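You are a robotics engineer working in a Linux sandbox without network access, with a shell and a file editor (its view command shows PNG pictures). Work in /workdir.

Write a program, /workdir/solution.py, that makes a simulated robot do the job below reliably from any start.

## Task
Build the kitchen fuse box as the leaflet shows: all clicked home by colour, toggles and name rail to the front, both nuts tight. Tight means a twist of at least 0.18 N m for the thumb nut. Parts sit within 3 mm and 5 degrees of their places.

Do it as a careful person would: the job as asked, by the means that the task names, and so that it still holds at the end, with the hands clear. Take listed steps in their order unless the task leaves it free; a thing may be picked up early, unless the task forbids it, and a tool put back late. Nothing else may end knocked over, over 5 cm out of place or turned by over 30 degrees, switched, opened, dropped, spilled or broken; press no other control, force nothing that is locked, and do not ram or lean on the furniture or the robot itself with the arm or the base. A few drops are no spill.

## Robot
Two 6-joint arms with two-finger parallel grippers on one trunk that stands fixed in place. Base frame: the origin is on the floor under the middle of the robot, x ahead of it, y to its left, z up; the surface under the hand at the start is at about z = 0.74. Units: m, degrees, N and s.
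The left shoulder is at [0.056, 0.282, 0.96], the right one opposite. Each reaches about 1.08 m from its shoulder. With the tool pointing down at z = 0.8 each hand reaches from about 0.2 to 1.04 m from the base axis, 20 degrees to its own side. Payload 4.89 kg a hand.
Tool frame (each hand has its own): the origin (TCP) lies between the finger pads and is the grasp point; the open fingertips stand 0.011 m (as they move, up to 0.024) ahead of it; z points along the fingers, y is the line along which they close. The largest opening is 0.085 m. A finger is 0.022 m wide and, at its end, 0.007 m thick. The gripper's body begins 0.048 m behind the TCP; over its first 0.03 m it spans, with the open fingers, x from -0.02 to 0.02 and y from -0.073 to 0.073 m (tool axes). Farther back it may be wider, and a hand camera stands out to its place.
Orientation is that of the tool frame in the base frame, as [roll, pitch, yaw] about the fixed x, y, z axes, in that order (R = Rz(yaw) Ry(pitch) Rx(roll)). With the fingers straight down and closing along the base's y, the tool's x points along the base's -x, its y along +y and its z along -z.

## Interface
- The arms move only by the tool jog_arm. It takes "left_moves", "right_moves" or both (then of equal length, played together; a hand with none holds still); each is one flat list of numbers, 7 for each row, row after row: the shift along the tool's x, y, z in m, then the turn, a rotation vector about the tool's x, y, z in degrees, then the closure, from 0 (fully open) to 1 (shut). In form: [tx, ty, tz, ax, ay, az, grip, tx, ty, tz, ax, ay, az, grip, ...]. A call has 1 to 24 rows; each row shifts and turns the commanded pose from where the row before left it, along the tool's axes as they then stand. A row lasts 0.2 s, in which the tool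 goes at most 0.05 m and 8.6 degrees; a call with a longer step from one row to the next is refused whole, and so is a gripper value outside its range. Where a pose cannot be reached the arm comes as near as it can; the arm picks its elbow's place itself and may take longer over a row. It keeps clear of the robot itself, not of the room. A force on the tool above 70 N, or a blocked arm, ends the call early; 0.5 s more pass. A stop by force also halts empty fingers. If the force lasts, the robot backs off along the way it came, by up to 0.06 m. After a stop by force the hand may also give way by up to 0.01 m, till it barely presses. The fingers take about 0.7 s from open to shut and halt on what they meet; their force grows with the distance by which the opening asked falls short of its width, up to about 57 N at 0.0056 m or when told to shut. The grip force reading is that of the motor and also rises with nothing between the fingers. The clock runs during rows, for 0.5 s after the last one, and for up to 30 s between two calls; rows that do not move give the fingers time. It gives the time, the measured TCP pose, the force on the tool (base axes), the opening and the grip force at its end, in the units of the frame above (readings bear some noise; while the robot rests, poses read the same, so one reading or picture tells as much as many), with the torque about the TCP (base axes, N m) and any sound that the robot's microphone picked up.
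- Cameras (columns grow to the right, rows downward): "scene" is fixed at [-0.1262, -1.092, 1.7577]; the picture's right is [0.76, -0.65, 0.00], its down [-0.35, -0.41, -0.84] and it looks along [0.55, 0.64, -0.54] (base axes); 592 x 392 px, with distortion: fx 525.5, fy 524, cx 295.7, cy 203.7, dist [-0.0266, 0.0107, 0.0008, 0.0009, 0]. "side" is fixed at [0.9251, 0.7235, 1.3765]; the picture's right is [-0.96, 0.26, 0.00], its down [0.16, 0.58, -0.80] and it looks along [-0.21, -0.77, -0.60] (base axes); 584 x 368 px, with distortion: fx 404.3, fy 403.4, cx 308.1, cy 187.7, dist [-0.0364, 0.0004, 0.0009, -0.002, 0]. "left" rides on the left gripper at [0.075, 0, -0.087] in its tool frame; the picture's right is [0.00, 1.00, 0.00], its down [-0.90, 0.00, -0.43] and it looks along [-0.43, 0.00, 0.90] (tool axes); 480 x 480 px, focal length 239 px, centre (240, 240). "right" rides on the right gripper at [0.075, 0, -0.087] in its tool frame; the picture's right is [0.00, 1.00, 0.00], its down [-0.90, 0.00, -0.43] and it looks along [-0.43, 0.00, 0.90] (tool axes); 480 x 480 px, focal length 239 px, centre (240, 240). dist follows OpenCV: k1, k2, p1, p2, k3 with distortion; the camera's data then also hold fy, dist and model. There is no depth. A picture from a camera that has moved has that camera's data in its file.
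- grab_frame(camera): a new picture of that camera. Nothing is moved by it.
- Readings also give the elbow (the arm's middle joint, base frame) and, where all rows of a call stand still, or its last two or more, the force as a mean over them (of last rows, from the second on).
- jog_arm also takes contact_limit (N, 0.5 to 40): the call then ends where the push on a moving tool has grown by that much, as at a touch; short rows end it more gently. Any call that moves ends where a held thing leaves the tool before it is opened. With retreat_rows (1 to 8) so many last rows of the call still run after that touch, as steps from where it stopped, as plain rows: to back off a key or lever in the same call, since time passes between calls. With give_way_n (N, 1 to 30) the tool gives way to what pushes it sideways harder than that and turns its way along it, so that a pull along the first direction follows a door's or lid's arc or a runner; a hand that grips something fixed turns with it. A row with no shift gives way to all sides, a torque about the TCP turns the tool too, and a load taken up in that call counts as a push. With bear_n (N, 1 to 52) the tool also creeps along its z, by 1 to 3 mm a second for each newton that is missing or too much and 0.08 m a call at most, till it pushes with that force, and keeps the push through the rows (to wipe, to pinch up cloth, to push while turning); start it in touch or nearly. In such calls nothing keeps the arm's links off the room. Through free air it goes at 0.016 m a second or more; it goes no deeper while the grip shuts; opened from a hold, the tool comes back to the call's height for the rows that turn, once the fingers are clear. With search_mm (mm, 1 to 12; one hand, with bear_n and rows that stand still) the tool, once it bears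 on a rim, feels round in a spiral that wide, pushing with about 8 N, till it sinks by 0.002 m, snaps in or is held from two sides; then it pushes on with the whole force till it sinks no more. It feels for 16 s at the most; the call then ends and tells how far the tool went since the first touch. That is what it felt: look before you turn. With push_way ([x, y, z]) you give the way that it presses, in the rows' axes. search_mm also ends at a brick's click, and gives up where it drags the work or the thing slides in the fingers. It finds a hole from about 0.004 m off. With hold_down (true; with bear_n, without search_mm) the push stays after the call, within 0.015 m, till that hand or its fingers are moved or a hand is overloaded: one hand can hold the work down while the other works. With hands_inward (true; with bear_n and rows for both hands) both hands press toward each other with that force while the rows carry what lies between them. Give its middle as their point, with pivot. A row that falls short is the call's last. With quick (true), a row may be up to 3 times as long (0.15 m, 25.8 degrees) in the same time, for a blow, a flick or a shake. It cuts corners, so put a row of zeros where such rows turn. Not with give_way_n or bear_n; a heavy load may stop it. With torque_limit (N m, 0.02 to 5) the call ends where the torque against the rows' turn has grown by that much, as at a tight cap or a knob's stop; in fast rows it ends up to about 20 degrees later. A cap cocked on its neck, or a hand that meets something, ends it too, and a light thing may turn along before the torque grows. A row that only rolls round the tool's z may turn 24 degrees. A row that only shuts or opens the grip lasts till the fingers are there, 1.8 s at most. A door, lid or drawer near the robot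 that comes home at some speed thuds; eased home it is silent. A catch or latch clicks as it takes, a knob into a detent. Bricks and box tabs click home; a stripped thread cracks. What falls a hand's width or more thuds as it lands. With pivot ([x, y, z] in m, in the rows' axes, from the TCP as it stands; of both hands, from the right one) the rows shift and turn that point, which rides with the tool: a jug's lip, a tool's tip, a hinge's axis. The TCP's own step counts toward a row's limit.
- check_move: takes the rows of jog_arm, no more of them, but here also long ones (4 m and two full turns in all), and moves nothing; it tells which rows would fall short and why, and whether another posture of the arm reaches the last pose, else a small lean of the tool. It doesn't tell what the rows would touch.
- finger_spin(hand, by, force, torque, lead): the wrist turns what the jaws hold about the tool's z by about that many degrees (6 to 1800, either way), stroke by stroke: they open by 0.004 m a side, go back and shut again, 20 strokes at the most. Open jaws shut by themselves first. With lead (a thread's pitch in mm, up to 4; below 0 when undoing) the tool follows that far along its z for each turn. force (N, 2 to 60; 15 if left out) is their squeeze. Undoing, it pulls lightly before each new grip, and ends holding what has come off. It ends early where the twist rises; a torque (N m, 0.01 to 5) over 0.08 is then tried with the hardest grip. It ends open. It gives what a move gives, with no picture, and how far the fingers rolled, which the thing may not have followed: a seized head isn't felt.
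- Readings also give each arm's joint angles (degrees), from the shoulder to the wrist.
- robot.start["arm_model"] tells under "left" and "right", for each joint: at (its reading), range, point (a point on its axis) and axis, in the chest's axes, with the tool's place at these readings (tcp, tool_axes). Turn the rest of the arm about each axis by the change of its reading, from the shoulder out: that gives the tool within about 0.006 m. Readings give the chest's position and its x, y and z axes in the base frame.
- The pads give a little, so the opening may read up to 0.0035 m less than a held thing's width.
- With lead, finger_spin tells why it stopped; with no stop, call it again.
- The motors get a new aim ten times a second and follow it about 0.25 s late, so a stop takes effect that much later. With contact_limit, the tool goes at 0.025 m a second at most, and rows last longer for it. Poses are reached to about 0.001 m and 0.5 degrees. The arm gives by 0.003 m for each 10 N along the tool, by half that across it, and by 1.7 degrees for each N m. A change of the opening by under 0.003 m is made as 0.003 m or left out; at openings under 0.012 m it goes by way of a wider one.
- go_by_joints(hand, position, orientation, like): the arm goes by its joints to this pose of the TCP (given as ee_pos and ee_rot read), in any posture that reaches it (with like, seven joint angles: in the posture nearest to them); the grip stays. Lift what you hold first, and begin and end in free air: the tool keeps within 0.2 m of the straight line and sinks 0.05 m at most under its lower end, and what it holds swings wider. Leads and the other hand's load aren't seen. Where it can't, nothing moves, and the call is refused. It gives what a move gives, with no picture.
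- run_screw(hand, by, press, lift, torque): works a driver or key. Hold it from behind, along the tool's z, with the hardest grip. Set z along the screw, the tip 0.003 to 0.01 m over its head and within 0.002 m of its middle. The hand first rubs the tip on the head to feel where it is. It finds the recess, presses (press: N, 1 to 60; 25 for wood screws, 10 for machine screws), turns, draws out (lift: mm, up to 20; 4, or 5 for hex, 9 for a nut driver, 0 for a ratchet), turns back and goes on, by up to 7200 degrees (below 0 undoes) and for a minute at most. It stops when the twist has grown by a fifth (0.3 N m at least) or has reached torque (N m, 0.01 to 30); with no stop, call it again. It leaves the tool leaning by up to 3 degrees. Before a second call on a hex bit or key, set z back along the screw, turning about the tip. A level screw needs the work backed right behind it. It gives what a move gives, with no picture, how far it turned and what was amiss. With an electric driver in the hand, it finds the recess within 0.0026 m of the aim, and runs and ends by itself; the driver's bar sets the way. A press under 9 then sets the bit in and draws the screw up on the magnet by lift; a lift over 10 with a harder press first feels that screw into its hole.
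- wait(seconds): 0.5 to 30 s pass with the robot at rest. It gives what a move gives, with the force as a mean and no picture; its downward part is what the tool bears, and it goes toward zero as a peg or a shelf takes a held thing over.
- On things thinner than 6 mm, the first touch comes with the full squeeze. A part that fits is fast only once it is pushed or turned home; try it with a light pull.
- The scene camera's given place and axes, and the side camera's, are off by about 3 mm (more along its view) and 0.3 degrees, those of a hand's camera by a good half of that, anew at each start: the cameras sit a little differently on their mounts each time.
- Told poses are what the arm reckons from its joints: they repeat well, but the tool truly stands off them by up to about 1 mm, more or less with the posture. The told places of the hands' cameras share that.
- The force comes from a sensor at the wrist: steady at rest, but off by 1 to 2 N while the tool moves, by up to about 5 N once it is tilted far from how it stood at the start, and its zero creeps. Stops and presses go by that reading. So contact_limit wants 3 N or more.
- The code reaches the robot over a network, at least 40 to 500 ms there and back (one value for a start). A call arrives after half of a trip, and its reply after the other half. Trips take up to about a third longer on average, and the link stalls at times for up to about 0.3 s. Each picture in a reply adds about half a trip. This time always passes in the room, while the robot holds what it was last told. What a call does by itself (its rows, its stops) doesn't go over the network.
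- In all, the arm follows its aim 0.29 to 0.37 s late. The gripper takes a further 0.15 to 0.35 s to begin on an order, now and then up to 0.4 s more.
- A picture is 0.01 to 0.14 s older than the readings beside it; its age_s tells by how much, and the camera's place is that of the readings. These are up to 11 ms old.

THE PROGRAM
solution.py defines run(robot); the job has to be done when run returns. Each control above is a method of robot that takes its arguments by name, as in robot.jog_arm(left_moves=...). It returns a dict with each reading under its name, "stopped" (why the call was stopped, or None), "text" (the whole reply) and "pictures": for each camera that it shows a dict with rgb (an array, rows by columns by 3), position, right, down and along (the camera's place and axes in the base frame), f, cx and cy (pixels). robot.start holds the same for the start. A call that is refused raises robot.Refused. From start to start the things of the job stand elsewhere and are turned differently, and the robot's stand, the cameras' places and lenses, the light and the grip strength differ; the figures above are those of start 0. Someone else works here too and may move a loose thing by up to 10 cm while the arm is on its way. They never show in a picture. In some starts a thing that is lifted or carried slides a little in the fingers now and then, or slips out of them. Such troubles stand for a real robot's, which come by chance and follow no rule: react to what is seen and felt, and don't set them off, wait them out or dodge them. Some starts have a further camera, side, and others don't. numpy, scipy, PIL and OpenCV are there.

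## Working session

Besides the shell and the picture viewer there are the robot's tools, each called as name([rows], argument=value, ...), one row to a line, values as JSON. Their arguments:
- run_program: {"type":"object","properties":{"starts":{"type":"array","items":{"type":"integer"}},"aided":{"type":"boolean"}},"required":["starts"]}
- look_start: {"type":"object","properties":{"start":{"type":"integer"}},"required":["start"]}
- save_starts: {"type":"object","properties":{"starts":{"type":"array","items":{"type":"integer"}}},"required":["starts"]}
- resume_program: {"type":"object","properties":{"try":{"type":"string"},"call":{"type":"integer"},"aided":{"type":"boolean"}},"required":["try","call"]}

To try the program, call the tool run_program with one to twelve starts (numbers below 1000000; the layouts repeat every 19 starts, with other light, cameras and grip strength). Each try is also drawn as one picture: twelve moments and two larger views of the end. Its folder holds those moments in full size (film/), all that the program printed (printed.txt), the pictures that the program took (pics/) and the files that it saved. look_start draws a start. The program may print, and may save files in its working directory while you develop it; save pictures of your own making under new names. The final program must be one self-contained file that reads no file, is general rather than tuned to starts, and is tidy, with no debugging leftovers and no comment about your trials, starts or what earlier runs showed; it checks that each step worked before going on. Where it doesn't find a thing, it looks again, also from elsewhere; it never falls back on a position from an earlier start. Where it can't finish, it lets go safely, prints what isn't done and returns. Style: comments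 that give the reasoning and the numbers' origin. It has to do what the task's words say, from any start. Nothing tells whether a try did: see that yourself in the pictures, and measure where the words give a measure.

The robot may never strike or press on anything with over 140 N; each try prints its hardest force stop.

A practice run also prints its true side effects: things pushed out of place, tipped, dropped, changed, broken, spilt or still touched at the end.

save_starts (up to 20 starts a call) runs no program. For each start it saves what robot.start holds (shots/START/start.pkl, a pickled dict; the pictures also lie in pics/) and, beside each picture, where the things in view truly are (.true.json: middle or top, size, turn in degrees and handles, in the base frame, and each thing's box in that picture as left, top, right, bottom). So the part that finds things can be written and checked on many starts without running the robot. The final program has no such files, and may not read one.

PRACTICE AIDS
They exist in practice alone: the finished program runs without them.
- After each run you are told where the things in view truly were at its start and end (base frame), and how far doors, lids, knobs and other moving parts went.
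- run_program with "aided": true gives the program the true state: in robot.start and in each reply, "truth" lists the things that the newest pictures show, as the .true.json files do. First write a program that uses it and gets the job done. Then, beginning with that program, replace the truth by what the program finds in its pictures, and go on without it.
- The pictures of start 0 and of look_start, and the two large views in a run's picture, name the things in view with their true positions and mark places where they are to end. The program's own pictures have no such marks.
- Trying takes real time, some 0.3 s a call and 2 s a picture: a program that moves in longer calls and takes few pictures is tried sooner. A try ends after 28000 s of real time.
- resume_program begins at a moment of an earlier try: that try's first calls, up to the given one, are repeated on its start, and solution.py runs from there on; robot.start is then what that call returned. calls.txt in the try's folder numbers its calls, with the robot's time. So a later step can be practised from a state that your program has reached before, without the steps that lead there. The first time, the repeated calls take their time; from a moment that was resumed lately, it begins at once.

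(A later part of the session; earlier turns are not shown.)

```bash
cd /workdir; ls; wc -l src/* solution.py; ls tries 2>/dev/null | tail -20
```

```text
dev
pics
runs
shots
solution.py
src
src_013
src_016
src_017
src_pre
start0
tmp
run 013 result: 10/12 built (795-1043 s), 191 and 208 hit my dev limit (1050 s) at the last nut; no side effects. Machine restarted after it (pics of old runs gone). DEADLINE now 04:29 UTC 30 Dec
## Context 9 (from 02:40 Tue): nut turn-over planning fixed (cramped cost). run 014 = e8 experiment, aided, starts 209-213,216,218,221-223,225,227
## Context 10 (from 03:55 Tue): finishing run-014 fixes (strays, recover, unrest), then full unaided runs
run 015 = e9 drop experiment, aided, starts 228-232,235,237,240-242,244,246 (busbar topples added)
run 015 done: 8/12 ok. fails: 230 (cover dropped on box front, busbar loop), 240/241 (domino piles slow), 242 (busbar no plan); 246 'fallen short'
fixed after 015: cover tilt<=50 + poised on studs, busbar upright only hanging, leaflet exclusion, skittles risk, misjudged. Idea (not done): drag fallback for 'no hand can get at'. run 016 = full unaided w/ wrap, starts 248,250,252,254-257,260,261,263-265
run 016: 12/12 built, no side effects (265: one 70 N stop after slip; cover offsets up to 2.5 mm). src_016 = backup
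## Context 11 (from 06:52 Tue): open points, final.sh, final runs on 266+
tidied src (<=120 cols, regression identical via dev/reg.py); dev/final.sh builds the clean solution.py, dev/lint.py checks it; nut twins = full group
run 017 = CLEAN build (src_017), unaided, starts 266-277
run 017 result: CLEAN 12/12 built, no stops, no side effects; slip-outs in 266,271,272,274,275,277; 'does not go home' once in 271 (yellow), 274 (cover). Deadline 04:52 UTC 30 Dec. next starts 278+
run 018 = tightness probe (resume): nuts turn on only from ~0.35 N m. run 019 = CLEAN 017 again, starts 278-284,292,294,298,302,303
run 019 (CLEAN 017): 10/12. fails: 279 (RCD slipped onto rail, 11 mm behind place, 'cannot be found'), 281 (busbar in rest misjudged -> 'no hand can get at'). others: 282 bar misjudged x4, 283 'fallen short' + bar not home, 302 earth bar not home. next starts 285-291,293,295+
   141 src/a_geom.py
   181 src/b_parts.py
   154 src/c_arm.py
   294 src/d_motion.py
   518 src/e_vision.py
   196 src/f_plan.py
   262 src/g_world.py
   497 src/h_job.py
  2217 solution.py
  4460 total
```

```bash
cd /workdir; cat src/a_geom.py src/b_parts.py
```

```text
"""Builds the kitchen fuse box as its leaflet shows: bars, leakage switch, six breakers, busbar, cover and two nuts.

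The hand cameras find the box and the loose parts by fitting solid models of them to the pictures. Each part is then
pinched by a grasp that suits both where it lies and where it is to go, or first set down in a better pose, carried
low, lined up by a look at it and the box, and pressed till it clicks. The nuts are turned till the wrist feels their
twist. Each step is checked; after a slip, a touch or a moved part, the program looks again and plans anew.
"""
import collections
import contextlib
import dataclasses
import functools
import itertools

import cv2
import numpy as np
from scipy import sparse
from scipy.sparse.csgraph import dijkstra
from scipy.spatial import ConvexHull
from scipy.spatial.transform import Rotation

# Lengths are mm and angles degrees throughout; only the robot's own calls are in m. A pose is a 4 x 4 matrix.
X, Y, Z = np.eye(3)


# ---------------------------------------------------------------------------------------------------- poses

def turn(vector):
    """The rotation matrix of a rotation vector in degrees."""
    return cv2.Rodrigues(np.radians(np.asarray(vector, float)))[0]


def turn_of(rotation):
    """The rotation vector, in degrees, of a rotation matrix."""
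    return np.degrees(Rotation.from_matrix(rotation[:3, :3]).as_rotvec())


def pose(place=(0, 0, 0), rotation=None):
    result = np.eye(4)
    result[:3, 3] = place
    if rotation is not None:
        result[:3, :3] = rotation
    return result


def inverse(frame):
    return pose(-frame[:3, :3].T @ frame[:3, 3], frame[:3, :3].T)


def apply(frame, points):
    return np.asarray(points, float) @ frame[:3, :3].T + frame[:3, 3]


def shifted(frame, by):
    return pose(frame[:3, 3] + by, frame[:3, :3])


def turned(frame, vector, about):
    """The frame turned by a rotation vector (world axes) about a point."""
    rotation = turn(vector)
    return pose(about + rotation @ (frame[:3, 3] - about), rotation @ frame[:3, :3])


def apart(a, b):
    """The distance and the angle between two poses."""
    cosine = (np.trace(a[:3, :3].T @ b[:3, :3]) - 1) / 2
    return np.linalg.norm(a[:3, 3] - b[:3, 3]), np.degrees(np.arccos(np.clip(cosine, -1, 1)))


def unit(vector):
    return np.asarray(vector, float) / (np.linalg.norm(vector, axis=-1, keepdims=True) + 1e-12)


# ---------------------------------------------------------------------------------------------------- shapes

def box(xs, ys, zs, colour):
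    return np.array(list(itertools.product(xs, ys, zs)), float), colour


def prism(xs, outline, colour):
    """A convex outline in y and z, drawn out along x."""
    return np.array([(x, y, z) for x in xs for y, z in outline], float), colour


def cylinder(x, y, radius, zs, colour, sides=20):
    angles = (np.arange(sides) + 0.5) * 2 * np.pi / sides
    return np.array([(x + radius * np.cos(a), y + radius * np.sin(a), z) for z in zs for a in angles]), colour


def both(span):
    """A span and its mirror image."""
    return [tuple(span), (-span[1], -span[0])]


class Shape:
    """A rigid thing as a union of coloured convex solids, with what ray casting and edge fitting need of it."""

    def __init__(self, solids, spacing=3.0):
        planes, self.first, edges = [], [], []
        self.first_corner = np.cumsum([0] + [len(corners) for corners, _ in solids[:-1]])
        for (corners, _), offset in zip(solids, self.first_corner):
            hull = ConvexHull(corners)
            self.first.append(sum(map(len, planes)))
            planes.append(hull.equations[np.unique(hull.equations.round(4) + 0.0, axis=0, return_index=True)[1]])
            for i, (triangle, neighbours) in enumerate(zip(hull.simplices, hull.neighbors)):
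                for k, j in enumerate(neighbours):
                    if i < j and hull.equations[i, :3] @ hull.equations[j, :3] < 0.9999:
                        edges.append(np.delete(triangle, k) + offset)
        self.solid_of = np.repeat(np.arange(len(solids)), [len(p) for p in planes])
        self.normals, self.offsets = np.vstack(planes)[:, :3], np.vstack(planes)[:, 3]
        self.colours = np.array([COLOURS[colour] for _, colour in solids], float)
        self.corners = np.vstack([corners for corners, _ in solids])
        self.low, self.high = self.corners.min(0), self.corners.max(0)
        self.middle, self.radius = (self.low + self.high) / 2, np.linalg.norm(self.high - self.low) / 2
        # Points along the edges, without those that lie buried in another solid or come twice.
        ends, shares = [], []
        for a, b in edges:
            count = int(np.linalg.norm(self.corners[b] - self.corners[a]) / spacing + 0.4)
            ends += [(a, b)] * count
            shares += list((np.arange(count) + 0.5) / max(count, 1))
        ends, shares = np.array(ends), np.array(shares)[:, None]
        points = self.corners[ends[:, 0]] * (1 - shares) + self.corners[ends[:, 1]] * shares
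        keep = np.unique(points.round(1) + 0.0, axis=0, return_index=True)[1]
        keep = np.sort(keep[self.distance(points[keep]) > -0.05])
        self.ends, self.edge_points = ends[keep], points[keep]
        self.edge_ways = unit(self.corners[self.ends[:, 1]] - self.corners[self.ends[:, 0]])

    def distance(self, points):
        """How far the points are outside (never overrated); below zero inside."""
        return np.maximum.reduceat(points @ self.normals.T + self.offsets, self.first, axis=1).min(1)

    def cast(self, origin, ways):
        """For rays from one origin: how far each goes to its first hit (inf for none) and which face that is."""
        slope = ways @ self.normals.T
        slope[np.abs(slope) < 1e-9] = 1e-9
        reach = -(self.normals @ origin + self.offsets) / slope
        entries = np.where(slope < 0, reach, -np.inf)
        enter = np.maximum.reduceat(entries, self.first, axis=1)
        leave = np.minimum.reduceat(np.where(slope > 0, reach, np.inf), self.first, axis=1)
        enter[(enter > leave) | (enter < 0)] = np.inf
        solid = enter.argmin(1)
        return enter.min(1), np.where(self.solid_of == solid[:, None], entries, -np.inf).argmax(1)


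# ---------------------------------------------------------------------------------------------------- the kit
# All sizes were measured by fitting these solids to close pictures taken from many sides. The box's frame has its
# origin on the mat under the middle of the base, x along the rail (to the right, seen from the front), y to the
# back and z up. Each part's frame has the same axes when the part is home, and its origin under the part's middle.

# What the cameras show for each material in middling light, on a face that looks up.
COLOURS = dict(white=(198, 200, 202), plate=(180, 184, 187), wall=(186, 188, 188), cover=(195, 196, 192),
               wood=(142, 127, 104), steel=(148, 154, 160), dark=(94, 98, 104), black=(50, 51, 53), mat=(64, 92, 76),
               table=(150, 160, 155), blue=(60, 103, 178), green=(64, 126, 72), yellow=(218, 179, 49),
               red=(164, 67, 64), grey=(119, 124, 132), orange=(205, 116, 56), brass=(135, 115, 62), screw=(66, 64, 64),
               copper=(172, 78, 36), sheen=(70, 70, 74), hole=(30, 32, 32))
ROW = ["yellow", "blue", "blue", "grey", "grey", "red"]  # the breakers after the leakage switch, as on the leaflet
PITCH = 18  # of the breakers on the rail
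PLATE = 25.5  # the top of the base's plate, on which bars, breakers and cover sit
TABLE = -10.7  # the table's top
MAT = 740 - TABLE  # the top of the wiring board in the robot's frame, from the table's height as the task gives it
STUD_X, STUD_TOP, COVER_TOP = 100, 98.5, PLATE + 61


def base_solids():
    solids = [box((-130, 130), (-90, 90), (0, 17), "wood"), box((-117.6, 117.6), (-77.6, 77.6), (17, PLATE), "plate"),
              box((-73, 73), (-17.5, 17.5), (PLATE, 32.2), "steel")]
    print_depth = (PLATE - 1, PLATE + 0.1)
    for side, colour in ((-1, "blue"), (1, "green")):
        solids += [box((side * 73, side * 79.7), (-21.8, 21.8), (PLATE, 45.3), "dark"),
                   cylinder(side * STUD_X, 0, 8, (PLATE, 83), "plate", 12),
                   cylinder(side * STUD_X, 0, 3, (83, STUD_TOP), "steel", 8),
                   box((side * 30, side * 60), (55, 63), print_depth, colour)]
        # A bar's holder: two U-shaped walls, 3 thick and 6 high.
        solids += [box(np.add(xs, side * 45), (48.5, 69.5), (PLATE, 31.4), "wall") for xs in both((35.5, 38.5))]
        solids += [box(np.add(xs, side * 45), np.add(ys, 59), (PLATE, 31.4), "wall")
                   for xs in both((12.2, 35.5)) for ys in both((7.5, 10.5))]
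    solids.append(box((-71.7, -36.7), (-71.4, -60.6), print_depth, "white"))
    for i, colour in enumerate(ROW):
        solids.append(box(np.add((-35.7, -18.7), i * PITCH), (-71.4, -60.6), print_depth, colour))
    return solids


def device_solids(half, colour):
    """A breaker or the leakage switch: two feet, a body with the busbar's slot in front, a nose, toggle and screws."""
    xs, nose = (-half, half), half - 0.5
    solids = [box((1 - half, half - 1), ys, (0, 6.5), "white") for ys in both((18.1, 41.1))]
    solids += [box(xs, ys, (32, 43.8), "white") for ys in ((-41.1, -34.8), (-31.3, -22.5), (22.5, 41.1))]
    solids += [cylinder(x, 32, 3.2, (43, 44), "black", 8) for x in ((0,) if half < 10 else (-9, 9))]
    return solids + [box(xs, (-41.1, 41.1), (6.5, 32), "white"), box((-nose, nose), (-22.5, 22.5), (32, 65.8), colour),
                     box((3 - nose, nose - 3), (-15.5, -8.5), (65.8, 72), "black")]


def cover_solids():
    """A lid with a window, two square holes and the name rail, on four walls."""
    lid = (58, 61)
    solids = [box((-118, 118), ys, lid, "cover") for ys in both((23.7, 78))]
    solids += [box(xs, ys, lid, "cover") for xs in both((73, 118)) for ys in both((4.2, 23.7))]
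    solids += [box(xs, (-4.2, 4.2), lid, "cover") for xs in both((73, 95.7)) + both((104.1, 118))]
    solids += [box(xs, (-78, 78), (0, lid[0]), "cover") for xs in both((115.5, 118))]
    solids += [box((-115.5, 115.5), ys, (0, lid[0]), "cover") for ys in both((75.5, 78))]
    return solids + [box((-73, 73), (-51.8, -36), (61, 72.8), "dark"),
                     box((-71, 71), (-49.5, -38.3), (72, 72.9), "white")]


class Kind:
    """A kind of part.

    shape: its looks. plain: the same without details too small to show their colour. bulk: its outer form, for
    collisions. centre: its centre of mass, roughly. zones: where it can be pinched, as (axis of the pinch, low corner,
    high corner); it is put home by the first. twins: the turns that leave it looking and working the same. entry: the
    way into its place, as offsets from there. caught: from this height over its place on, its sides are guided.
    tilt: the most by which a fall may leave it tilted.
    """

    def __init__(self, name, solids, bulk, centre, zones, twins=(), entry=(), caught=0, tilt=180):
        self.name, self.solids, self.centre, self.zones = name, solids, np.array(centre, float), zones
        self.entry, self.caught, self.tilt = np.array(entry, float), caught, tilt
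        self.shape = Shape(solids)
        self.plain = Shape([solid for solid in solids if solid[1] != "screw"])
        self.bulk = Shape(bulk or solids, spacing=7)
        self.twins = [np.eye(4)] + [turned(np.eye(4), vector, self.shape.middle) for vector in twins]
        self.round = name == "thumb nut"
        self.rests, self.topples = self.find_rests(), []

    def standing(self, down):
        """The pose in which one of its directions points down, its centre is over the origin and its foot at z = 0."""
        axis = np.cross(down, -Z)
        angle = np.degrees(np.arctan2(np.linalg.norm(axis), -down[2]))
        frame = pose(rotation=turn(180 * Y if down[2] > 0.999999 else unit(axis) * angle))
        return shifted(frame, (*-apply(frame, self.centre)[:2], -apply(frame, self.bulk.corners)[:, 2].min()))

    def possible(self, down):
        return -down[2] > np.cos(np.radians(self.tilt)) - 1e-6

    def among(self, down, frames, angle):
        """Whether, its twins considered, a direction is that near to the one which points down in any of the poses."""
        least = np.cos(np.radians(angle))
        return any(-frame[2, :3] @ twin[:3, :3] @ down > least for twin in self.twins for frame in frames)

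    def find_rests(self):
        """The poses in which it can lie on a level top: upright first, then the steadiest."""
        hull, rests = ConvexHull(self.bulk.corners), []
        for down in hull.equations[np.unique(hull.equations.round(4) + 0.0, axis=0, return_index=True)[1], :3]:
            rest, upright = self.standing(down), down[2] < -0.999999
            corners = apply(rest, self.bulk.corners)
            footing = -ConvexHull(corners[corners[:, 2] < 0.01, :2]).equations[:, 2].max()
            tipping = np.degrees(np.arctan2(footing, apply(rest, self.centre)[2]))
            new = not self.among(down, [other for _, other in rests], 1)
            if (tipping > 9 or upright) and self.possible(down) and new:
                rests.append((1000 if upright else tipping, rest))
        return [rest for _, rest in sorted(rests, key=lambda item: -item[0])]

    def stances(self):
        """Its rests, then the ways in which it may lean: a golden spiral of directions, 14 degrees apart."""
        stances = list(self.rests)
        for i, z in enumerate(np.linspace(-0.995, 0.995, 210)):
            down = turn(137.5 * i * Z) @ (np.sqrt(1 - z * z), 0, z)
            if self.possible(down) and not self.among(down, stances, 9):
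                stances.append(self.standing(down))
        return stances


def device(name, half, colour):
    xs = (-half, half)
    bulk = [box(xs, (-41, 41), (0, 44), "white"), box(xs, (-22.5, 22.5), (44, 66), colour),
            box((3.2 - half, half - 3.2), (-15.4, -8.6), (66, 72.5), "black")]
    zones = [(1, (-half, -22.5, 44), (half, 22.5, 66)), (0, (-half, -30, 8), (half, 41, 44)),
             (0, (-half, -22.5, 25), (half, 22.5, 66)), (2, (-half, 23, 0), (half, 41, 44)),
             (2, (-half, -41, 0), (half, -23, 44))]
    # It comes from the front, over the rail's end stops and 4 mm off its left neighbour, and only then closes that gap.
    entry = [(4, -98, 25), (4, 0, 25), (0, 0, 23)]
    return Kind(name, device_solids(half, colour), bulk, (0, 0, 30), zones, entry=entry, caught=4.5)


def bar(name, colour):
    """A holder with rounded edges, which make it look a little smaller, under a brass strip with seven screws."""
    solids = [box((-34.7, 34.7), (-6.8, 6.8), (0.2, 17.8), colour),
              box((-31.9, 31.9), (-3.9, 3.9), (17.8, 22), "brass")]
    solids += [box((x - 2.1, x + 2.1), (-2.1, 2.1), (21.9, 22.1), "screw") for x in 8.6 * np.arange(-3, 4)]
    bulk = [box((-35, 35), (-7, 7), (0, 18), colour), box((-32, 32), (-4, 4), (18, 22), "brass")]
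    zones = [(1, (-35, -7, 0), (35, 7, 18)), (0, (-35, -7, 0), (35, 7, 18)), (2, (-32, -4, 0), (32, 4, 22))]
    return Kind(name, solids, bulk, (0, 0, 10.5), zones, [180 * Z], entry=[(0, 0, 32), (0, 0, 13)], caught=4)


SWITCH = device("earth leakage switch", 17.5, "white")
BREAKERS = {colour: device(colour + " breaker", 8.5, colour) for colour in dict.fromkeys(ROW)}
BARS = NEUTRAL_BAR, EARTH_BAR = bar("neutral bar", "blue"), bar("earth bar", "green")
# The busbar is a flange with a ridge on top, by which it is pushed home, and a tooth below for each breaker's width.
COMB = [box((-71.3, 71.3), (-13, 13), (8, 11.8), "orange"), box((-71.3, 71.3), (-13, -6.1), (11.8, 21), "orange")]
TEETH = [box((x - 2.5, x + 2.5), (8.2, 9.8), (0, 8), "copper") for x in PITCH * np.arange(-3.5, 4)]
BUSBAR = Kind("busbar", COMB + TEETH, COMB + [box((-65.5, 65.5), (8.1, 9.9), (0, 8), "copper")], (0, -2, 11),
              [(1, (-71, -13, 12), (71, -6, 21)), (1, (-71, -13, 8), (71, 13, 12)), (2, (-71, -13, 8), (71, -6, 21)),
               (1, (-65, 8.1, 0), (65, 9.9, 8)), (2, (-65, 2, 0), (65, 8, 11.8))],
              entry=[(0, -14, 30), (0, 0, 15)], caught=6)
BUSBAR.rests[0] = pose(12.5 * Z)  # upright, it hangs by its flange in a slotted rest
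# No grasp turns it from its edge on to its teeth, or from its back on to its edge; it must be tilted past its balance.
BUSBAR.topples = [BUSBAR.standing(unit(down)) for down in ((0, -0.8, -0.6), (0, -0.9, 0.45))]
COVER = Kind("cover", cover_solids(), None, (0, -2, 42), [(1, (-73, -52, 61), (73, -36, 73))],
             entry=[(0, 0, 92), (0, 0, 23)], caught=6, tilt=50)
# A nut is turned by its upper half, so that the fingers pass over the breakers. Its flat faces catch the light.
NUT = Kind("thumb nut", [cylinder(0, 0, 13.5, (0.05, 13.95), "black", 24), cylinder(0, 0, 13.49, (0, 14), "sheen", 24),
                         cylinder(0, 0, 3.2, (-0.1, 14.1), "hole", 8)], [cylinder(0, 0, 13.6, (0, 14), "black", 12)],
           (0, 0, 7), [(1, (-6, -13.5, 6.5), (6, 13.5, 14)), (1, (-6, -13.5, 0), (6, 13.5, 14))],
           [180 * turn(yaw * Z) @ Y for yaw in range(0, 180, 15)] + [yaw * Z for yaw in range(30, 360, 30)],
           entry=[(0, 0, 27), (0, 0, 18)], caught=8.5)
BASE = Kind("base", base_solids(), None, (0, 0, 15), [])

# The leaflet's steps in their order, each with the part's place in the box's frame.
STEPS = [(NEUTRAL_BAR, (-45, 59, PLATE)), (EARTH_BAR, (45, 59, PLATE)), (SWITCH, (-54, 0, PLATE)),
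         *[(BREAKERS[colour], (-27 + i * PITCH, 0, PLATE)) for i, colour in enumerate(ROW)],
         (BUSBAR, (0, -42, PLATE + 36)), (COVER, (0, 0, PLATE)),
         (NUT, (-STUD_X, 0, COVER_TOP)), (NUT, (STUD_X, 0, COVER_TOP))]

# The workplace, in the box's frame: table, wiring board with the busbar's slotted rest, and the bench to the right.
FURNITURE = [box((-410, 410), (-390, 700), (-50, TABLE), "table"),
             box((-399.5, 399.5), (-140, 199.5), (TABLE, 0), "mat"),
             box((-390, -240), (-83, -71.3), (0, 20.7), "wood"), box((-390, -240), (-68.7, -62), (0, 20.7), "wood")]
BENCH = [box((428, 1200), (-138, 700), (124, 160), "steel"), box((440, 1200), (-120, 700), (-700, 124), "wall"),
         box((520, 1200), (-100, 700), (160, 215), "wall")]
# The leaflet leans back by 30 degrees; this wedge holds all of the space behind the board where it may stand.
LEAFLET = [prism((-270, 270), [(214, TABLE), (372, 262), (560, 262), (560, TABLE)], "cover")]
WORKPLACE = Shape(FURNITURE + BENCH, spacing=40)
```

```bash
cd /workdir; cat src/e_vision.py | head -270
```

```text
# ---------------------------------------------------------------------------------------------------- seeing
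# Things are found in two stages: templates of their view from above are run over the picture, then each good
# match is fitted by its edges and judged by how well its edges and colours agree with the picture.

SEEN, SURE = 0.45, 0.62  # scores from which a part counts as found, and as needing no better explanation


def tint(rgb):
    """Log brightness and two log colour ratios, which do not change with the amount of light."""
    log = np.log(np.maximum(rgb, 0) + 8)
    return np.stack([log.mean(-1), log[..., 0] - log[..., 1], log[..., 2] - log[..., 1]], -1)


def likeness(seen, expected):
    """From 0 to 1, how like an expected tint a seen one is. Shade and glare change hue least and brightness most."""
    size = np.linalg.norm(expected[..., 1:], axis=-1)
    way, change = unit(expected[..., 1:] + 1e-6), seen - expected
    along = (change[..., 1] * way[..., 0] + change[..., 2] * way[..., 1]) / (0.11 + 0.3 * size)
    across = (change[..., 1] * way[..., 1] - change[..., 2] * way[..., 0]) / (0.11 + 0.1 * size)
    return np.exp(-0.5 * (along ** 2 + across ** 2 + (change[..., 0] / 0.42) ** 2))


def trace(scene, origin, ways):
    """For rays into a scene of (shape, pose): the distance, colour and normal at the first hit, and whose it is."""
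    depth, owner = np.full(len(ways), 1e5), np.full(len(ways), -1)
    colour, normal = np.tile(np.array(COLOURS["table"], float), (len(ways), 1)), np.zeros((len(ways), 3))
    for i, (shape, frame) in enumerate(scene):
        start, local = apply(inverse(frame), origin), ways @ frame[:3, :3]
        middle = shape.middle - start
        near = np.flatnonzero(middle @ middle - (local @ middle) ** 2 < shape.radius ** 2)
        if len(near):
            reach, face = shape.cast(start, local[near])
            first = reach < depth[near]
            near, face = near[first], face[first]
            depth[near], owner[near] = reach[first], i
            colour[near], normal[near] = shape.colours[shape.solid_of[face]], shape.normals[face] @ frame[:3, :3].T
    return depth, colour, normal, owner


def shaded(colour, normal):
    """The light comes from above: upright faces show about three quarters as bright."""
    return colour * (0.75 + 0.25 * np.maximum(normal[:, 2:], 0))


class Picture:
    """A hand camera's picture, evened out for light, with the camera's pose and the part that the hand leaves free."""

    def __init__(self, shot, mount, opening):
        axes = Rotation.from_matrix(np.stack([shot["right"], shot["down"], shot["along"]], 1)).as_matrix()
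        self.tool = pose(np.multiply(shot["position"], 1000), axes) @ inverse(CAMERA)
        self.camera = self.tool @ mount
        self.eye = self.camera[:3, 3]
        self.focal, self.centre = shot["f"], np.array([shot["cx"], shot["cy"]]) - 0.5
        self.free = np.ones(shot["rgb"].shape[:2], np.uint8)
        for corners, _ in hand_solids(opening)[:9]:
            cv2.fillConvexPoly(self.free, cv2.convexHull(self.project(apply(self.tool, corners)).astype(np.int32)), 0)
        self.free = cv2.erode(self.free, np.ones((5, 5), np.uint8), borderValue=0)
        # Table, plate, cover and paper are all light grey, and some of them fill a part of every picture.
        rgb = shot["rgb"].astype(np.float32)
        samples = cv2.blur(rgb, (3, 3))[::4, ::4][self.free[::4, ::4] > 0]
        tints = tint(samples)
        pale = np.linalg.norm(tints[:, 1:], axis=1) < 0.3
        pale &= tints[:, 0] > np.percentile(tints[:, 0], 95) - 0.5
        self.rgb = rgb * (np.float32((176, 180, 178)) / np.median(samples[pale] if pale.any() else samples, axis=0))
        self.smooth = cv2.GaussianBlur(self.rgb, (0, 0), 0.8)

    def project(self, points):
        local = apply(inverse(self.camera), points)
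        return self.focal * local[:, :2] / np.maximum(local[:, 2:], 5) + self.centre

    def rays(self, pixels):
        return unit(np.c_[(pixels - self.centre) / self.focal, np.ones(len(pixels))]) @ self.camera[:3, :3].T

    def shows(self, pixels):
        column, row = np.clip(np.round(pixels), 0, np.subtract(self.free.shape[::-1], 1)).astype(int).T
        return self.free[row, column] > 0

    @staticmethod
    def sample(image, pixels):
        pixels = pixels.astype(np.float32)
        return cv2.remap(image, pixels[..., 0], pixels[..., 1], cv2.INTER_CUBIC, borderMode=cv2.BORDER_REPLICATE)

    def tints(self, pixels):
        return tint(self.sample(self.smooth, pixels[None])[0])

    def crossings(self, frame, points, ways):
        """For points on a thing's edges: their pixels, the edges' normals in the picture, and pixels per mm across."""
        points, ways = apply(frame, points), ways @ frame[:3, :3].T
        pixels = self.project(points)
        along = unit(self.project(points + 0.5 * ways) - pixels)
        normals = np.c_[-along[:, 1], along[:, 0]]
        gain = np.stack([dot(self.project(points + 0.1 * axis) - pixels, normals) for axis in np.eye(3)], 1) / 0.1
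        return pixels, normals, gain

    def steps(self, pixels, normals, contrast, reach):
        """Looks across each edge for steps in colour: where they are, in pixels, and how clear (1 is plain).

        Where a strong contrast is expected, only steps that go the expected way count.
        """
        offsets = np.arange(-reach - 1.5, reach + 1.6, 0.5)
        along = normals[:, ::-1] * (1, -1)
        line = pixels[:, None] + offsets[:, None] * normals[:, None]
        colours = sum(self.sample(self.rgb, line + side * along[:, None]) for side in (-1.5, -0.5, 0.5, 1.5)) / 4
        change = colours[:, 4:] - colours[:, :-4] + colours[:, 3:-1] - colours[:, 1:-3]
        strong = np.linalg.norm(contrast, axis=1, keepdims=True) > 0.45
        slope = np.where(strong, dot(change, unit(contrast)[:, None]), np.linalg.norm(change, axis=2))
        before, peak, after = slope[:, :-2], slope[:, 1:-1], slope[:, 2:]
        place = offsets[3:-3] + 0.25 * np.clip((before - after) / np.minimum(before - 2 * peak + after, -1e-6), -1, 1)
        level = colours[:, 3:-3].mean(2) + 25
        return place, np.where((peak >= before) & (peak > after), np.maximum(peak / level - 0.07, 0) / 0.3, 0)


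def most_met(clearness, effects, reach):
    """Of several moves, given by how far each shifts every edge, how well each lands the edges on steps."""
    met = cv2.dilate(clearness.astype(np.float32), np.ones((1, 5)))
    index = np.clip(np.round(2 * (effects + reach)), 0, met.shape[1] - 1).astype(int)
    return met[np.arange(len(met))[:, None], index].mean(0)


def find_mount(shot):
    """The camera's place on the hand, from the light strips on the open fingers; the nominal one if unclear.

    Each strip lies between a dark pad and a dark finger, so its long edges show on any background. Its rear end
    and the pad's tip show in most lights. A mark is a point, the way of its edge and the way to the lighter side.
    """
    inner, outer, rear = 43.75, 48.85, -26.5
    marks = [((11, side * y, z), Z, side * np.sign(47 - y) * Y)
             for side in (-1, 1) for y in (inner, outer) for z in range(-24, -6, 2)]
    marks += [((11, side * y, rear), Y, Z) for side in (-1, 1) for y in np.linspace(inner + 1.5, outer - 1.5, 9)]
    marks += [((x, side * OPEN / 2, 11), X, Z) for side in (-1, 1) for x in np.linspace(-6, 6, 9)]
    points, ways, inward = np.array(marks, float).transpose(1, 0, 2)
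    picture, mount = Picture(shot, CAMERA, OPEN), CAMERA
    for reach in (16, 2):
        picture.camera = picture.tool @ mount
        pixels, normals, gain = picture.crossings(picture.tool, points, ways)
        gain = gain @ picture.tool[:3, :3]
        place, clearness = picture.steps(pixels, normals, np.sign(dot(gain, inward))[:, None] * np.ones(3), reach)
        trials = np.array(list(itertools.product(np.linspace(-0.3, 0.3, 21) * reach, repeat=3)))
        shift = trials[most_met(np.tanh(clearness / 2), -gain @ trials.T, reach).argmax()] * (reach > 2)
        for tolerance in (2, 1, 0.5):
            trust = np.tanh(clearness) / (1 + ((place + (gain @ shift)[:, None]) / tolerance) ** 2) ** 2
            misses, weights = place[np.arange(len(place)), trust.argmax(1)], np.sqrt(trust.max(1))
            shift = np.linalg.lstsq(-gain * weights[:, None], misses * weights, rcond=None)[0]
        mount = shifted(mount, shift)
    return mount if weights[:36].mean() > 0.6 and weights[36:].mean() > 0.4 else CAMERA


def outline(picture, shape, frame, scene):
    """The edge points of a shape that should show in the picture, with the contrast expected across each.

    Those are left out that lie close to another edge, be it the shape's own or one that would be there without it.
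    """
    points, ways = apply(frame, shape.edge_points), shape.edge_ways @ frame[:3, :3].T
    distance = np.linalg.norm(points - picture.eye, axis=1)
    across = np.abs(dot(ways, points - picture.eye)) < 0.93 * distance  # not seen end on
    chosen = np.flatnonzero(picture.shows(picture.project(points)) & across)
    chosen = chosen[::len(chosen) // 700 + 1]
    pixels, normals, _ = picture.crossings(frame, shape.edge_points[chosen], shape.edge_ways[chosen])
    sides = picture.rays(np.vstack([pixels + offset * normals for offset in (-0.25, 0.25, -1.5, 1.5)]))
    depth, colour, normal, _ = trace([(shape, frame)] + scene, picture.eye, sides)
    depth, colour = depth.reshape(4, -1), np.log(shaded(colour, normal) + 8).reshape(4, -1, 3)
    normal = normal.reshape(4, -1, 3)
    contrast = colour[1] - colour[0]
    real = (np.abs(contrast).max(1) > 0.02) | (dot(normal[0], normal[1]) < 0.85) | (np.abs(depth[0] - depth[1]) > 4)
    alone = (np.abs(colour[2:] - colour[:2]).max((0, 2)) < np.maximum(0.1, 0.4 * np.abs(contrast).max(1)))
    keep = np.flatnonzero((np.abs(depth[:2].min(0) - distance[chosen]) < 0.012 * distance[chosen]) & real & alone)
    if len(keep):
        sides = picture.rays(np.vstack([pixels[keep] + offset * normals[keep] for offset in (-3, 3)]))
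        behind = np.log(trace(scene, picture.eye, sides)[1] + 8).reshape(2, -1, 3)
        keep = keep[dot(behind[1] - behind[0], contrast[keep]) <= 0.5 * dot(contrast[keep], contrast[keep]) + 0.02]
    return chosen[keep], contrast[keep]


def evidence(picture, shape, frame, chosen, contrast, span, axes):
    """For chosen edge points: the steps near each, how each point shifts as the shape moves, and what it is worth.

    The last result is where each point's step lies if the whole shape has shifted in the picture so as to meet most.
    """
    points, middle = apply(frame, shape.edge_points[chosen]), apply(frame, shape.middle)
    pixels, normals, gain = picture.crossings(frame, shape.edge_points[chosen], shape.edge_ways[chosen])
    place, clearness = picture.steps(pixels, normals, contrast, span)
    clearness = np.tanh(clearness) * np.clip(np.linalg.norm(contrast, axis=1, keepdims=True) / 0.6, 0.3, 1)
    effect = np.c_[gain @ axes, np.radians(np.cross(points - middle, gain) @ axes)]
    # A point is good to about 0.5 pixels, and all points of one edge share an error of about 0.3.
    _, edge, lengths = np.unique(shape.ends[chosen] @ (1, 10000), return_inverse=True, return_counts=True)
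    worth = 1 / (0.5 ** 2 + lengths[edge] * 0.3 ** 2)
    shifts = np.array(list(itertools.product(np.arange(-span, span + 0.1), repeat=2)))
    nearness = 1 - 0.08 * (shifts ** 2).sum(1) / span ** 2
    votes = most_met(clearness * worth[:, None], normals @ shifts.T, span) * nearness
    return place, clearness, effect, worth, normals @ shifts[votes.argmax()]


def fit(pictures, shape, frame, scene, spread, reach=5, axes=np.eye(3)):
    """Moves a shape till its edges lie on those in the pictures.

    spread: how far the given pose may be off, along and about the axes. reach: the same in pixels.
    """
    moved = np.zeros(6)
    for stage, span in enumerate((reach, 3, 2)):
        if stage < 2:
            outlines = [(picture, *outline(picture, shape, frame, scene)) for picture in pictures]
        found = [evidence(picture, shape, frame, chosen, contrast, span, axes)
                 for picture, chosen, contrast in outlines if len(chosen) >= 12]
        if not found:
            break
        place, clearness, effect, worth, shift = map(np.concatenate, zip(*found))
        expected, each = shift * (stage == 0), np.arange(len(place))  # the shift keeps parallel edges apart
        for tolerance in ((2.5, 2, 1.5, 1), (1.5, 1, 0.7), (0.7, 0.5))[stage]:
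            trust = clearness / (1 + ((place - expected[:, None]) / tolerance) ** 2) ** 2
            best = trust.argmax(1)
            weights = trust[each, best] * worth
            change = np.linalg.solve(effect.T * weights @ effect + np.diag(np.power(spread, -2.0)),
                                     effect.T @ (weights * place[each, best]) - moved / np.square(spread))
            expected = effect @ change
        moved += change
        frame = shifted(turned(frame, axes @ change[3:], apply(frame, shape.middle)), axes @ change[:3])
    return frame


def agreement(picture, kind, frame, scene):
    """How well a picture bears out a pose, from 0 to 1, and which share of the part it shows."""
    shape = kind.shape
    corners = picture.project(apply(frame, shape.corners))
    low, high = np.maximum(corners.min(0), -200), np.minimum(corners.max(0), 700)
    chosen, contrast = outline(picture, shape, frame, scene)
    if len(chosen) < 12:
        return 0.0, 0.0
    grid = np.stack(np.meshgrid(*np.linspace(low, high, 34).T), -1).reshape(-1, 2)
    depth, colour, normal, owner = trace([(kind.plain, frame)], picture.eye, picture.rays(grid))
    own = np.flatnonzero(owner == 0)
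    seen = own[picture.shows(grid[own]) & (trace(scene, picture.eye, picture.rays(grid[own]))[0] > depth[own] - 1)]
    if len(seen) < 12:
        return 0.0, 0.0
    # Each material has its say, so that a toggle or a brass strip on the wrong side tells.
    alike = likeness(picture.tints(grid[seen]), tint(shaded(colour[seen], normal[seen])))
    _, material, counts = np.unique(colour[seen] @ (1, 1e3, 1e6), return_inverse=True, return_counts=True)
    colours = np.exp(np.average(np.log(0.01 + np.bincount(material, alike) / counts), weights=np.sqrt(counts)))
    pixels, normals, _ = picture.crossings(frame, shape.edge_points[chosen], shape.edge_ways[chosen])
    place, clearness = picture.steps(pixels, normals, contrast, 2)
    edges = np.average((np.minimum(1, 2 * clearness) * np.exp(-0.5 * (place / 0.8) ** 2)).max(1),
                       weights=np.clip(np.linalg.norm(contrast, axis=1) / 0.6, 0.15, 1))
    return edges * np.sqrt(colours), len(seen) / len(own)


Sighting = collections.namedtuple("Sighting", "score share frame")


def judged(pictures, kind, frame, scene):
    """A pose with its agreement in some pictures; each counts by the share of the part that it shows."""
    scores, shares = np.array([agreement(picture, kind, frame, scene) for picture in pictures]).T
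    return Sighting(scores @ shares / max(shares.sum(), 1e-9), shares.mean(), frame)


def fitted(pictures, kind, frame, scene, *limits):
    return judged(pictures, kind, fit(pictures, kind.shape, frame, scene, *limits), scene)


def nudged(picture, kind, frame, scene):
    """A pose shifted to suit one picture, by the millimetre or two by which views from different postures disagree."""
    return fitted([picture], kind, frame, scene, (1.5, 1.5, 0.7, 0.1, 0.1, 0.3), 5)


CELL, LEVEL, WAYS = 2.5, 5.0, 12  # the template search's steps: mm across, mm up, and edge directions per half turn


def spread_out(points, count):
    """The indices of that many points, each as far as can be from those before it."""
    chosen, distance = [], np.full(len(points), np.inf)
```

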